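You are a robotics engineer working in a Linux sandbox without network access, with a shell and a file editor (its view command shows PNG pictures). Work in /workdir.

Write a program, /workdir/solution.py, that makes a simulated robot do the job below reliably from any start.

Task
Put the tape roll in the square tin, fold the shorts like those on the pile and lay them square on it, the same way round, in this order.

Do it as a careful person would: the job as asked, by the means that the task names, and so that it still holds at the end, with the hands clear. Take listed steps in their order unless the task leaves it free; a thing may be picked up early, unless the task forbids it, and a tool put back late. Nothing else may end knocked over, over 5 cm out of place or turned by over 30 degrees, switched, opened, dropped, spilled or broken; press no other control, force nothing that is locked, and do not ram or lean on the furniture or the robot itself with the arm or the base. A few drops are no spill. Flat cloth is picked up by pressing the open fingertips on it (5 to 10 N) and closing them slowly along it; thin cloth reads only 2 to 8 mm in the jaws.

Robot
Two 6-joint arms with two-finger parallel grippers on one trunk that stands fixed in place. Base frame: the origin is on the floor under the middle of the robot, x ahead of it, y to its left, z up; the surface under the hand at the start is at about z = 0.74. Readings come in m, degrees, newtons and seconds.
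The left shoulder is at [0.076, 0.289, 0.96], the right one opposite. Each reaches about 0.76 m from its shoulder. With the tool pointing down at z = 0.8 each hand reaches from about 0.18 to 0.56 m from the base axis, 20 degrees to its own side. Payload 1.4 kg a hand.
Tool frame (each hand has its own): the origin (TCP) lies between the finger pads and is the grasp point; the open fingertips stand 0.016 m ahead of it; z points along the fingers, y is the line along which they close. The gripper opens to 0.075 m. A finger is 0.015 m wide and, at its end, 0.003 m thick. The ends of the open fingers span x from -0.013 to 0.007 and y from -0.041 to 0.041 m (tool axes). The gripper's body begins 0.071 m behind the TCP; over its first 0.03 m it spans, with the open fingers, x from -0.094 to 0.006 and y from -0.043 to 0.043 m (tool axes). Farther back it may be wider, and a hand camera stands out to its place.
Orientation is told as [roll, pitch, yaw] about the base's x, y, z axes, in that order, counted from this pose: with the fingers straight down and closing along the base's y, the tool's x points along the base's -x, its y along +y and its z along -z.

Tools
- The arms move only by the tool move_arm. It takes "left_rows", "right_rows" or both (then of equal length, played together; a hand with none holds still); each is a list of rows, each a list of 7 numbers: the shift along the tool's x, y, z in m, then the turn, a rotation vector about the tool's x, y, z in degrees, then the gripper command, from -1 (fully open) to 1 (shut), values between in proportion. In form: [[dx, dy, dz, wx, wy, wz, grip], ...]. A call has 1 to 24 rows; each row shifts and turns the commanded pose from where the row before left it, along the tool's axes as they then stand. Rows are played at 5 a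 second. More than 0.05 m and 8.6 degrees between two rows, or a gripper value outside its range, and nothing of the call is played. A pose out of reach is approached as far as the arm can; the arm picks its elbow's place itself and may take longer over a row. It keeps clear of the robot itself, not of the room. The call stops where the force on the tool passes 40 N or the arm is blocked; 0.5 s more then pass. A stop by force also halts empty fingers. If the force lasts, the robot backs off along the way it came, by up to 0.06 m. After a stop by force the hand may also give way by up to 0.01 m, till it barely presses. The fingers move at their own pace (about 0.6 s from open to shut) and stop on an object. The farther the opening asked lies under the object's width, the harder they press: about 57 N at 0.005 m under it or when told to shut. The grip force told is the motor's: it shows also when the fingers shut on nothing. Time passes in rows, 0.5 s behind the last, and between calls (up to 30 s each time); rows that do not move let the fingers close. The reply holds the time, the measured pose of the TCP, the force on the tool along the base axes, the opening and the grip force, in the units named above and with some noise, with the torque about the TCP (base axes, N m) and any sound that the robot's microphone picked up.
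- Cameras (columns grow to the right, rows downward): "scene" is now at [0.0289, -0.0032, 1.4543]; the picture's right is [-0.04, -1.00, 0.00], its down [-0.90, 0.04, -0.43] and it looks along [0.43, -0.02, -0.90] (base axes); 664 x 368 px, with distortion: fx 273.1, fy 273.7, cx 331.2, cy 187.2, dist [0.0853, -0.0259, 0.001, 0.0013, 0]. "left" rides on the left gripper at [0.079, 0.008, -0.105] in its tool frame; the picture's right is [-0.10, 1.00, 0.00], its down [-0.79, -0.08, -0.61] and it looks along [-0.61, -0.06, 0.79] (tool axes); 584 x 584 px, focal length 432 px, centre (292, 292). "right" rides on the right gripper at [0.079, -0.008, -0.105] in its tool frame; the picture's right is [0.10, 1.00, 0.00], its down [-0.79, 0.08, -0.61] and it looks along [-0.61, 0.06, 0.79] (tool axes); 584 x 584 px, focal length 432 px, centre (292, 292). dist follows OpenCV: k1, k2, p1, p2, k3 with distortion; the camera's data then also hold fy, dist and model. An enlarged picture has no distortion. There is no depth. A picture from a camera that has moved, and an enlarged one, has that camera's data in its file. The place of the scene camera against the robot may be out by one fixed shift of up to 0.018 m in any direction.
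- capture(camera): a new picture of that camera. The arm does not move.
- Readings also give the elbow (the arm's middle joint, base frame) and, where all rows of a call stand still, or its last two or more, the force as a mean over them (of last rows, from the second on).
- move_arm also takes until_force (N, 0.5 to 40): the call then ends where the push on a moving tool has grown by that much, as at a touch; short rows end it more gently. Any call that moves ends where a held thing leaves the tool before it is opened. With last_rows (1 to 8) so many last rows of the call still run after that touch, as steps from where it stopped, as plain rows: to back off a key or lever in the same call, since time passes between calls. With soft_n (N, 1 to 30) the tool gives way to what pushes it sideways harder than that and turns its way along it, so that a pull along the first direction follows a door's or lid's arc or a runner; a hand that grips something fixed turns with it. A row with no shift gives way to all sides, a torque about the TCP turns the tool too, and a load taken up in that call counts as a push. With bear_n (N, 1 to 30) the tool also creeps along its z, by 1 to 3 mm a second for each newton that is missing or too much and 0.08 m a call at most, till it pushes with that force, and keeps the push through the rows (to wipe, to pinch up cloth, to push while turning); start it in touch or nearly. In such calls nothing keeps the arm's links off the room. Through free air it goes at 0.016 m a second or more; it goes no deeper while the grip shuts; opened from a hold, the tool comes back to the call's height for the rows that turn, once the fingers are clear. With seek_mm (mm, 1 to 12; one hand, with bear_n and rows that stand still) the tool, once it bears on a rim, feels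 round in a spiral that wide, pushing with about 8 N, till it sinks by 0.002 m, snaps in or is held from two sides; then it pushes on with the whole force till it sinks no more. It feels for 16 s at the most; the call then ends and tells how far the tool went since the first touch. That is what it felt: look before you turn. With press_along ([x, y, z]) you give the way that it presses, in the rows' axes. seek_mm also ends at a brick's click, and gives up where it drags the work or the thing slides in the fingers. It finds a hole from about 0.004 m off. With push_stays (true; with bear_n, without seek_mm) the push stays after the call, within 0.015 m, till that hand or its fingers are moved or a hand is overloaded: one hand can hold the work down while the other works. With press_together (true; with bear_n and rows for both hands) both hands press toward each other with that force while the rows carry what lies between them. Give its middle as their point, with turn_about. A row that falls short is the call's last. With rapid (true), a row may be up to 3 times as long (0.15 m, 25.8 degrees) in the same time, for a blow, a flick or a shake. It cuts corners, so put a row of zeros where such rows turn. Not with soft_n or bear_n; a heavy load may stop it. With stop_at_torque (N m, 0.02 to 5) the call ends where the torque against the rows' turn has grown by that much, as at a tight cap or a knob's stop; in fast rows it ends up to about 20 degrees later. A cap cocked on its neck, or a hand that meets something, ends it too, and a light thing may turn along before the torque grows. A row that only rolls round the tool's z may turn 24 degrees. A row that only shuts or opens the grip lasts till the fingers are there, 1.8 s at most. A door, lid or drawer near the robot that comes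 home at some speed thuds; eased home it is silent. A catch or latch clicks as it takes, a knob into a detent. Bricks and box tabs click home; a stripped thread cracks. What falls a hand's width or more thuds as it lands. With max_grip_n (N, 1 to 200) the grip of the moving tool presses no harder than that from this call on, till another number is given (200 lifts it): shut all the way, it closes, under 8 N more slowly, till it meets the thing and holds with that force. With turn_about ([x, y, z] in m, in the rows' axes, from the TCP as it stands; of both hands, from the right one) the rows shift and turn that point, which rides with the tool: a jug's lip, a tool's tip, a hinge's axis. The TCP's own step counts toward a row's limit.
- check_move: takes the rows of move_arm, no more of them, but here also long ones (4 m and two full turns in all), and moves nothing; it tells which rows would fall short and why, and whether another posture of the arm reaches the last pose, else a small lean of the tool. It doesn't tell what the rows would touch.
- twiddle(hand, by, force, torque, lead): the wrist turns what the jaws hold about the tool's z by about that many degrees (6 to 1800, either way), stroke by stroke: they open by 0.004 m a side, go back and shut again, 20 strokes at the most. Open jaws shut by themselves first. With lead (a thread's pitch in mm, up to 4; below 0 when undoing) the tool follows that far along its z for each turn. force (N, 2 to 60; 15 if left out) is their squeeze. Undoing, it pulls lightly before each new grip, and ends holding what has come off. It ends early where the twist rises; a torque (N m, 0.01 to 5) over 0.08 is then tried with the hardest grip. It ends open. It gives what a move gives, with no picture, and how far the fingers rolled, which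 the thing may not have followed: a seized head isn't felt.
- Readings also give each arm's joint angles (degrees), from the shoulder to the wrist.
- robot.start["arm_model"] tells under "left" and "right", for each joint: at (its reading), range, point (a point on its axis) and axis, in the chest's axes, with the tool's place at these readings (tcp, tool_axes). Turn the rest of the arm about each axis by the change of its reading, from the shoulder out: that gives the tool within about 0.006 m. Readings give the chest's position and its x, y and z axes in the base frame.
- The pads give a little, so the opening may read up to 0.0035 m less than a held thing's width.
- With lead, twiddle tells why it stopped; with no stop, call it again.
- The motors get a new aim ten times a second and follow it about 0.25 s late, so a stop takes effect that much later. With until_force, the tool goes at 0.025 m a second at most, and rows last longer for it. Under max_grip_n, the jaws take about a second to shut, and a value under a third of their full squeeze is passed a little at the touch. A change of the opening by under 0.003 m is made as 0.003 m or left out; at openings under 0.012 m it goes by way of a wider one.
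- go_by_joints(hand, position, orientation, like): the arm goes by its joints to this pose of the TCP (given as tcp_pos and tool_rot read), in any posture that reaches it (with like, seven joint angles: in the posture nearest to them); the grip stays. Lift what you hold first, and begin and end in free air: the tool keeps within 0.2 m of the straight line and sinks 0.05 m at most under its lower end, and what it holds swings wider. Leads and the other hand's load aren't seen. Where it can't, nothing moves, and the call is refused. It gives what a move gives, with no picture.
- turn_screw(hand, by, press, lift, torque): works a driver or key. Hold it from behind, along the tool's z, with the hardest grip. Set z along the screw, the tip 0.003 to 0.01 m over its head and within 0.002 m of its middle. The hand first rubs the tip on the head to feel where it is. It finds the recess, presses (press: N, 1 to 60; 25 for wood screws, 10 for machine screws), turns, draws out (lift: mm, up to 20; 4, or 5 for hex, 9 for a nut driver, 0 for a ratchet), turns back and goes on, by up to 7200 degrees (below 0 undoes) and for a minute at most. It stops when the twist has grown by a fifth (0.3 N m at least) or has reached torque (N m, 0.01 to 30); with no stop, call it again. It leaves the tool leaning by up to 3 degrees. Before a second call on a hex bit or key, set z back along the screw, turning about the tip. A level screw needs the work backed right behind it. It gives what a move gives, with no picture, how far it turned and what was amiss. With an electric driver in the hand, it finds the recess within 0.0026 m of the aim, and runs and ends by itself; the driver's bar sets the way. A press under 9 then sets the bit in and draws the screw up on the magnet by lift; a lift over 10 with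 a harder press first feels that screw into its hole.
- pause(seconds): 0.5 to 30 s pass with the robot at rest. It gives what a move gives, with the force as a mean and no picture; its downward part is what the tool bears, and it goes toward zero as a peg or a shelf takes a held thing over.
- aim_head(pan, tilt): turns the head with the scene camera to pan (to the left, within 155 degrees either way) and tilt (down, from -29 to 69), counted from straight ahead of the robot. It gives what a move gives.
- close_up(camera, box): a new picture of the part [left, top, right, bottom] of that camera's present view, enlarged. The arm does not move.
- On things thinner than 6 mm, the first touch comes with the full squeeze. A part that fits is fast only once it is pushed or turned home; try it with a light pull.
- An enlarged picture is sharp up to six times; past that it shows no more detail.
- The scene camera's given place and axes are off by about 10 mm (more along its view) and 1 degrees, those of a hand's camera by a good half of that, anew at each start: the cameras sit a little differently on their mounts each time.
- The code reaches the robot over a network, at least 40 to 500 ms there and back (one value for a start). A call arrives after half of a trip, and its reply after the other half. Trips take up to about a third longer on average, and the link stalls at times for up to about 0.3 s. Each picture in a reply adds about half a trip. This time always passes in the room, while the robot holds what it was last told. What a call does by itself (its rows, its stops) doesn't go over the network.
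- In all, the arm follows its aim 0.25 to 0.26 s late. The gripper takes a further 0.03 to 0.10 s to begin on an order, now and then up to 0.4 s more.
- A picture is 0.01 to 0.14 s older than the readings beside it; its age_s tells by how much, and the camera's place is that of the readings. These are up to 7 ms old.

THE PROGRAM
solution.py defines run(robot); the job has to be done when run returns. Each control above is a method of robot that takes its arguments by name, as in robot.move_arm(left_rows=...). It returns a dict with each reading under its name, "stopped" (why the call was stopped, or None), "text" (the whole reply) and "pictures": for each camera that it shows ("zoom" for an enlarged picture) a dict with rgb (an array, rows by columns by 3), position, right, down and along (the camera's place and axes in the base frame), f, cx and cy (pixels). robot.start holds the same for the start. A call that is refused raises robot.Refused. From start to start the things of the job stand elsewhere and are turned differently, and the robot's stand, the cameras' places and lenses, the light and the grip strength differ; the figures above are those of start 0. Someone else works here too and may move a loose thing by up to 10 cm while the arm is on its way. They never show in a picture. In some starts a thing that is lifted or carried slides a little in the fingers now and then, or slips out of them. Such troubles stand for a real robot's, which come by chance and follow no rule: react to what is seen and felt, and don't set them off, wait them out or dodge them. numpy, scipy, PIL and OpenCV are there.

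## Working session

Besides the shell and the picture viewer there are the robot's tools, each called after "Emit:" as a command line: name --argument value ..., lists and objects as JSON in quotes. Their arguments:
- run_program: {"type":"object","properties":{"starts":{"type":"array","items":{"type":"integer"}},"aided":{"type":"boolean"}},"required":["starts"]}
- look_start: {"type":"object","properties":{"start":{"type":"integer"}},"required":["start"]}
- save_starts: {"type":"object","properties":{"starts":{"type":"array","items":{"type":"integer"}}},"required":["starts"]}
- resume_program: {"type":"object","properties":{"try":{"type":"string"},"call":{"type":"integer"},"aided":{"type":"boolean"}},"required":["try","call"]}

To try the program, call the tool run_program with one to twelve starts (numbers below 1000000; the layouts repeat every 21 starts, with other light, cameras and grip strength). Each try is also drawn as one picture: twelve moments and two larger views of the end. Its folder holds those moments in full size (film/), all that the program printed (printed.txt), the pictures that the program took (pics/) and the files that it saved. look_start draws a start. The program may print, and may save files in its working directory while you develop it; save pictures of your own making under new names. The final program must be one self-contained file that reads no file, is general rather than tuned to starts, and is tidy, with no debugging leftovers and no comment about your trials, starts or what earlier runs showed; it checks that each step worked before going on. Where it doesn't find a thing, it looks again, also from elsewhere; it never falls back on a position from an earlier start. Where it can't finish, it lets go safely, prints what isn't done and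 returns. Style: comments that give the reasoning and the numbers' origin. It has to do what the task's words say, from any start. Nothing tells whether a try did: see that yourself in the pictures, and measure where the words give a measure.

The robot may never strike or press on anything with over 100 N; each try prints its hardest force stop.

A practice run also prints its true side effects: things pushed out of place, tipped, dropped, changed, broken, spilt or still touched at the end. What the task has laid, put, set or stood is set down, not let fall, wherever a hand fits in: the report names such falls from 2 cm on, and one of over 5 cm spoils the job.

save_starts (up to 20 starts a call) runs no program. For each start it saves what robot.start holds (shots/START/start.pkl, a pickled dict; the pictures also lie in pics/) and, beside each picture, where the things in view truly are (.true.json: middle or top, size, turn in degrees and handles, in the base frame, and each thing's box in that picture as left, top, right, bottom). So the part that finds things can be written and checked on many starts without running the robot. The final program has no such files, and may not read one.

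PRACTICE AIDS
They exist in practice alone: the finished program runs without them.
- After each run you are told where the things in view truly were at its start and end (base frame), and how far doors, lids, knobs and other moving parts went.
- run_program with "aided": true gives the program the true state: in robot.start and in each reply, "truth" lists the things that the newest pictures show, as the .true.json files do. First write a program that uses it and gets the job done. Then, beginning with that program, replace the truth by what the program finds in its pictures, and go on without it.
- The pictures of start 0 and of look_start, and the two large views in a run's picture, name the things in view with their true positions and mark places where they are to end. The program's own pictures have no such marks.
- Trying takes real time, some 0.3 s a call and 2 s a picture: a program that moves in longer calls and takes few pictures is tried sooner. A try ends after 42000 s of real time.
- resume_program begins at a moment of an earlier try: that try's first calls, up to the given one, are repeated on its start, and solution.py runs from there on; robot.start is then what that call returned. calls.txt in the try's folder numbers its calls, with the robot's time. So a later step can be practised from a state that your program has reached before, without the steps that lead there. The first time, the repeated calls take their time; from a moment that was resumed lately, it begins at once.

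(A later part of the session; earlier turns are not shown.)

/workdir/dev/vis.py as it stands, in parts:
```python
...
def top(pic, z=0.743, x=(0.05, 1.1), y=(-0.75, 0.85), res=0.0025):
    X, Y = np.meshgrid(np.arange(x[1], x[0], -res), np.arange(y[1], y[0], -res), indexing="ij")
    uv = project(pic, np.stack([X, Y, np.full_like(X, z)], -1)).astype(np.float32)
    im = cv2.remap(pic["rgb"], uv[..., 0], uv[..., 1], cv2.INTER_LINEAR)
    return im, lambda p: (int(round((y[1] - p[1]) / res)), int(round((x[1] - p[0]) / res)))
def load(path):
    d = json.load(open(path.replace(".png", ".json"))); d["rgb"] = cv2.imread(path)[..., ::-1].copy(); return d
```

View /workdir/z.png

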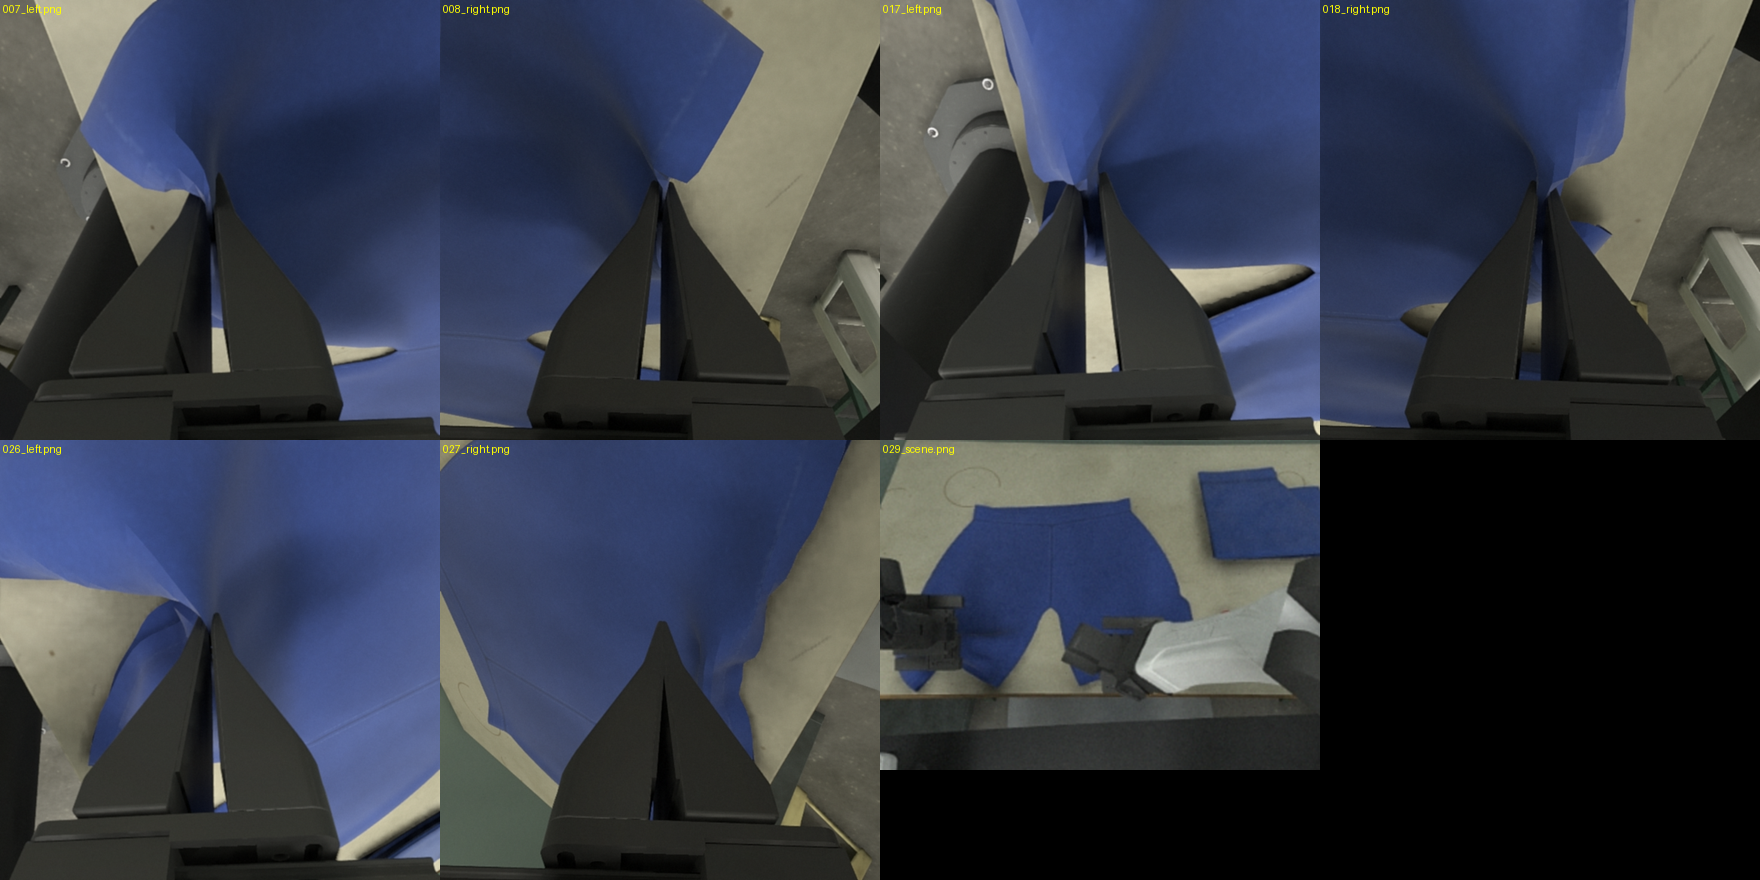

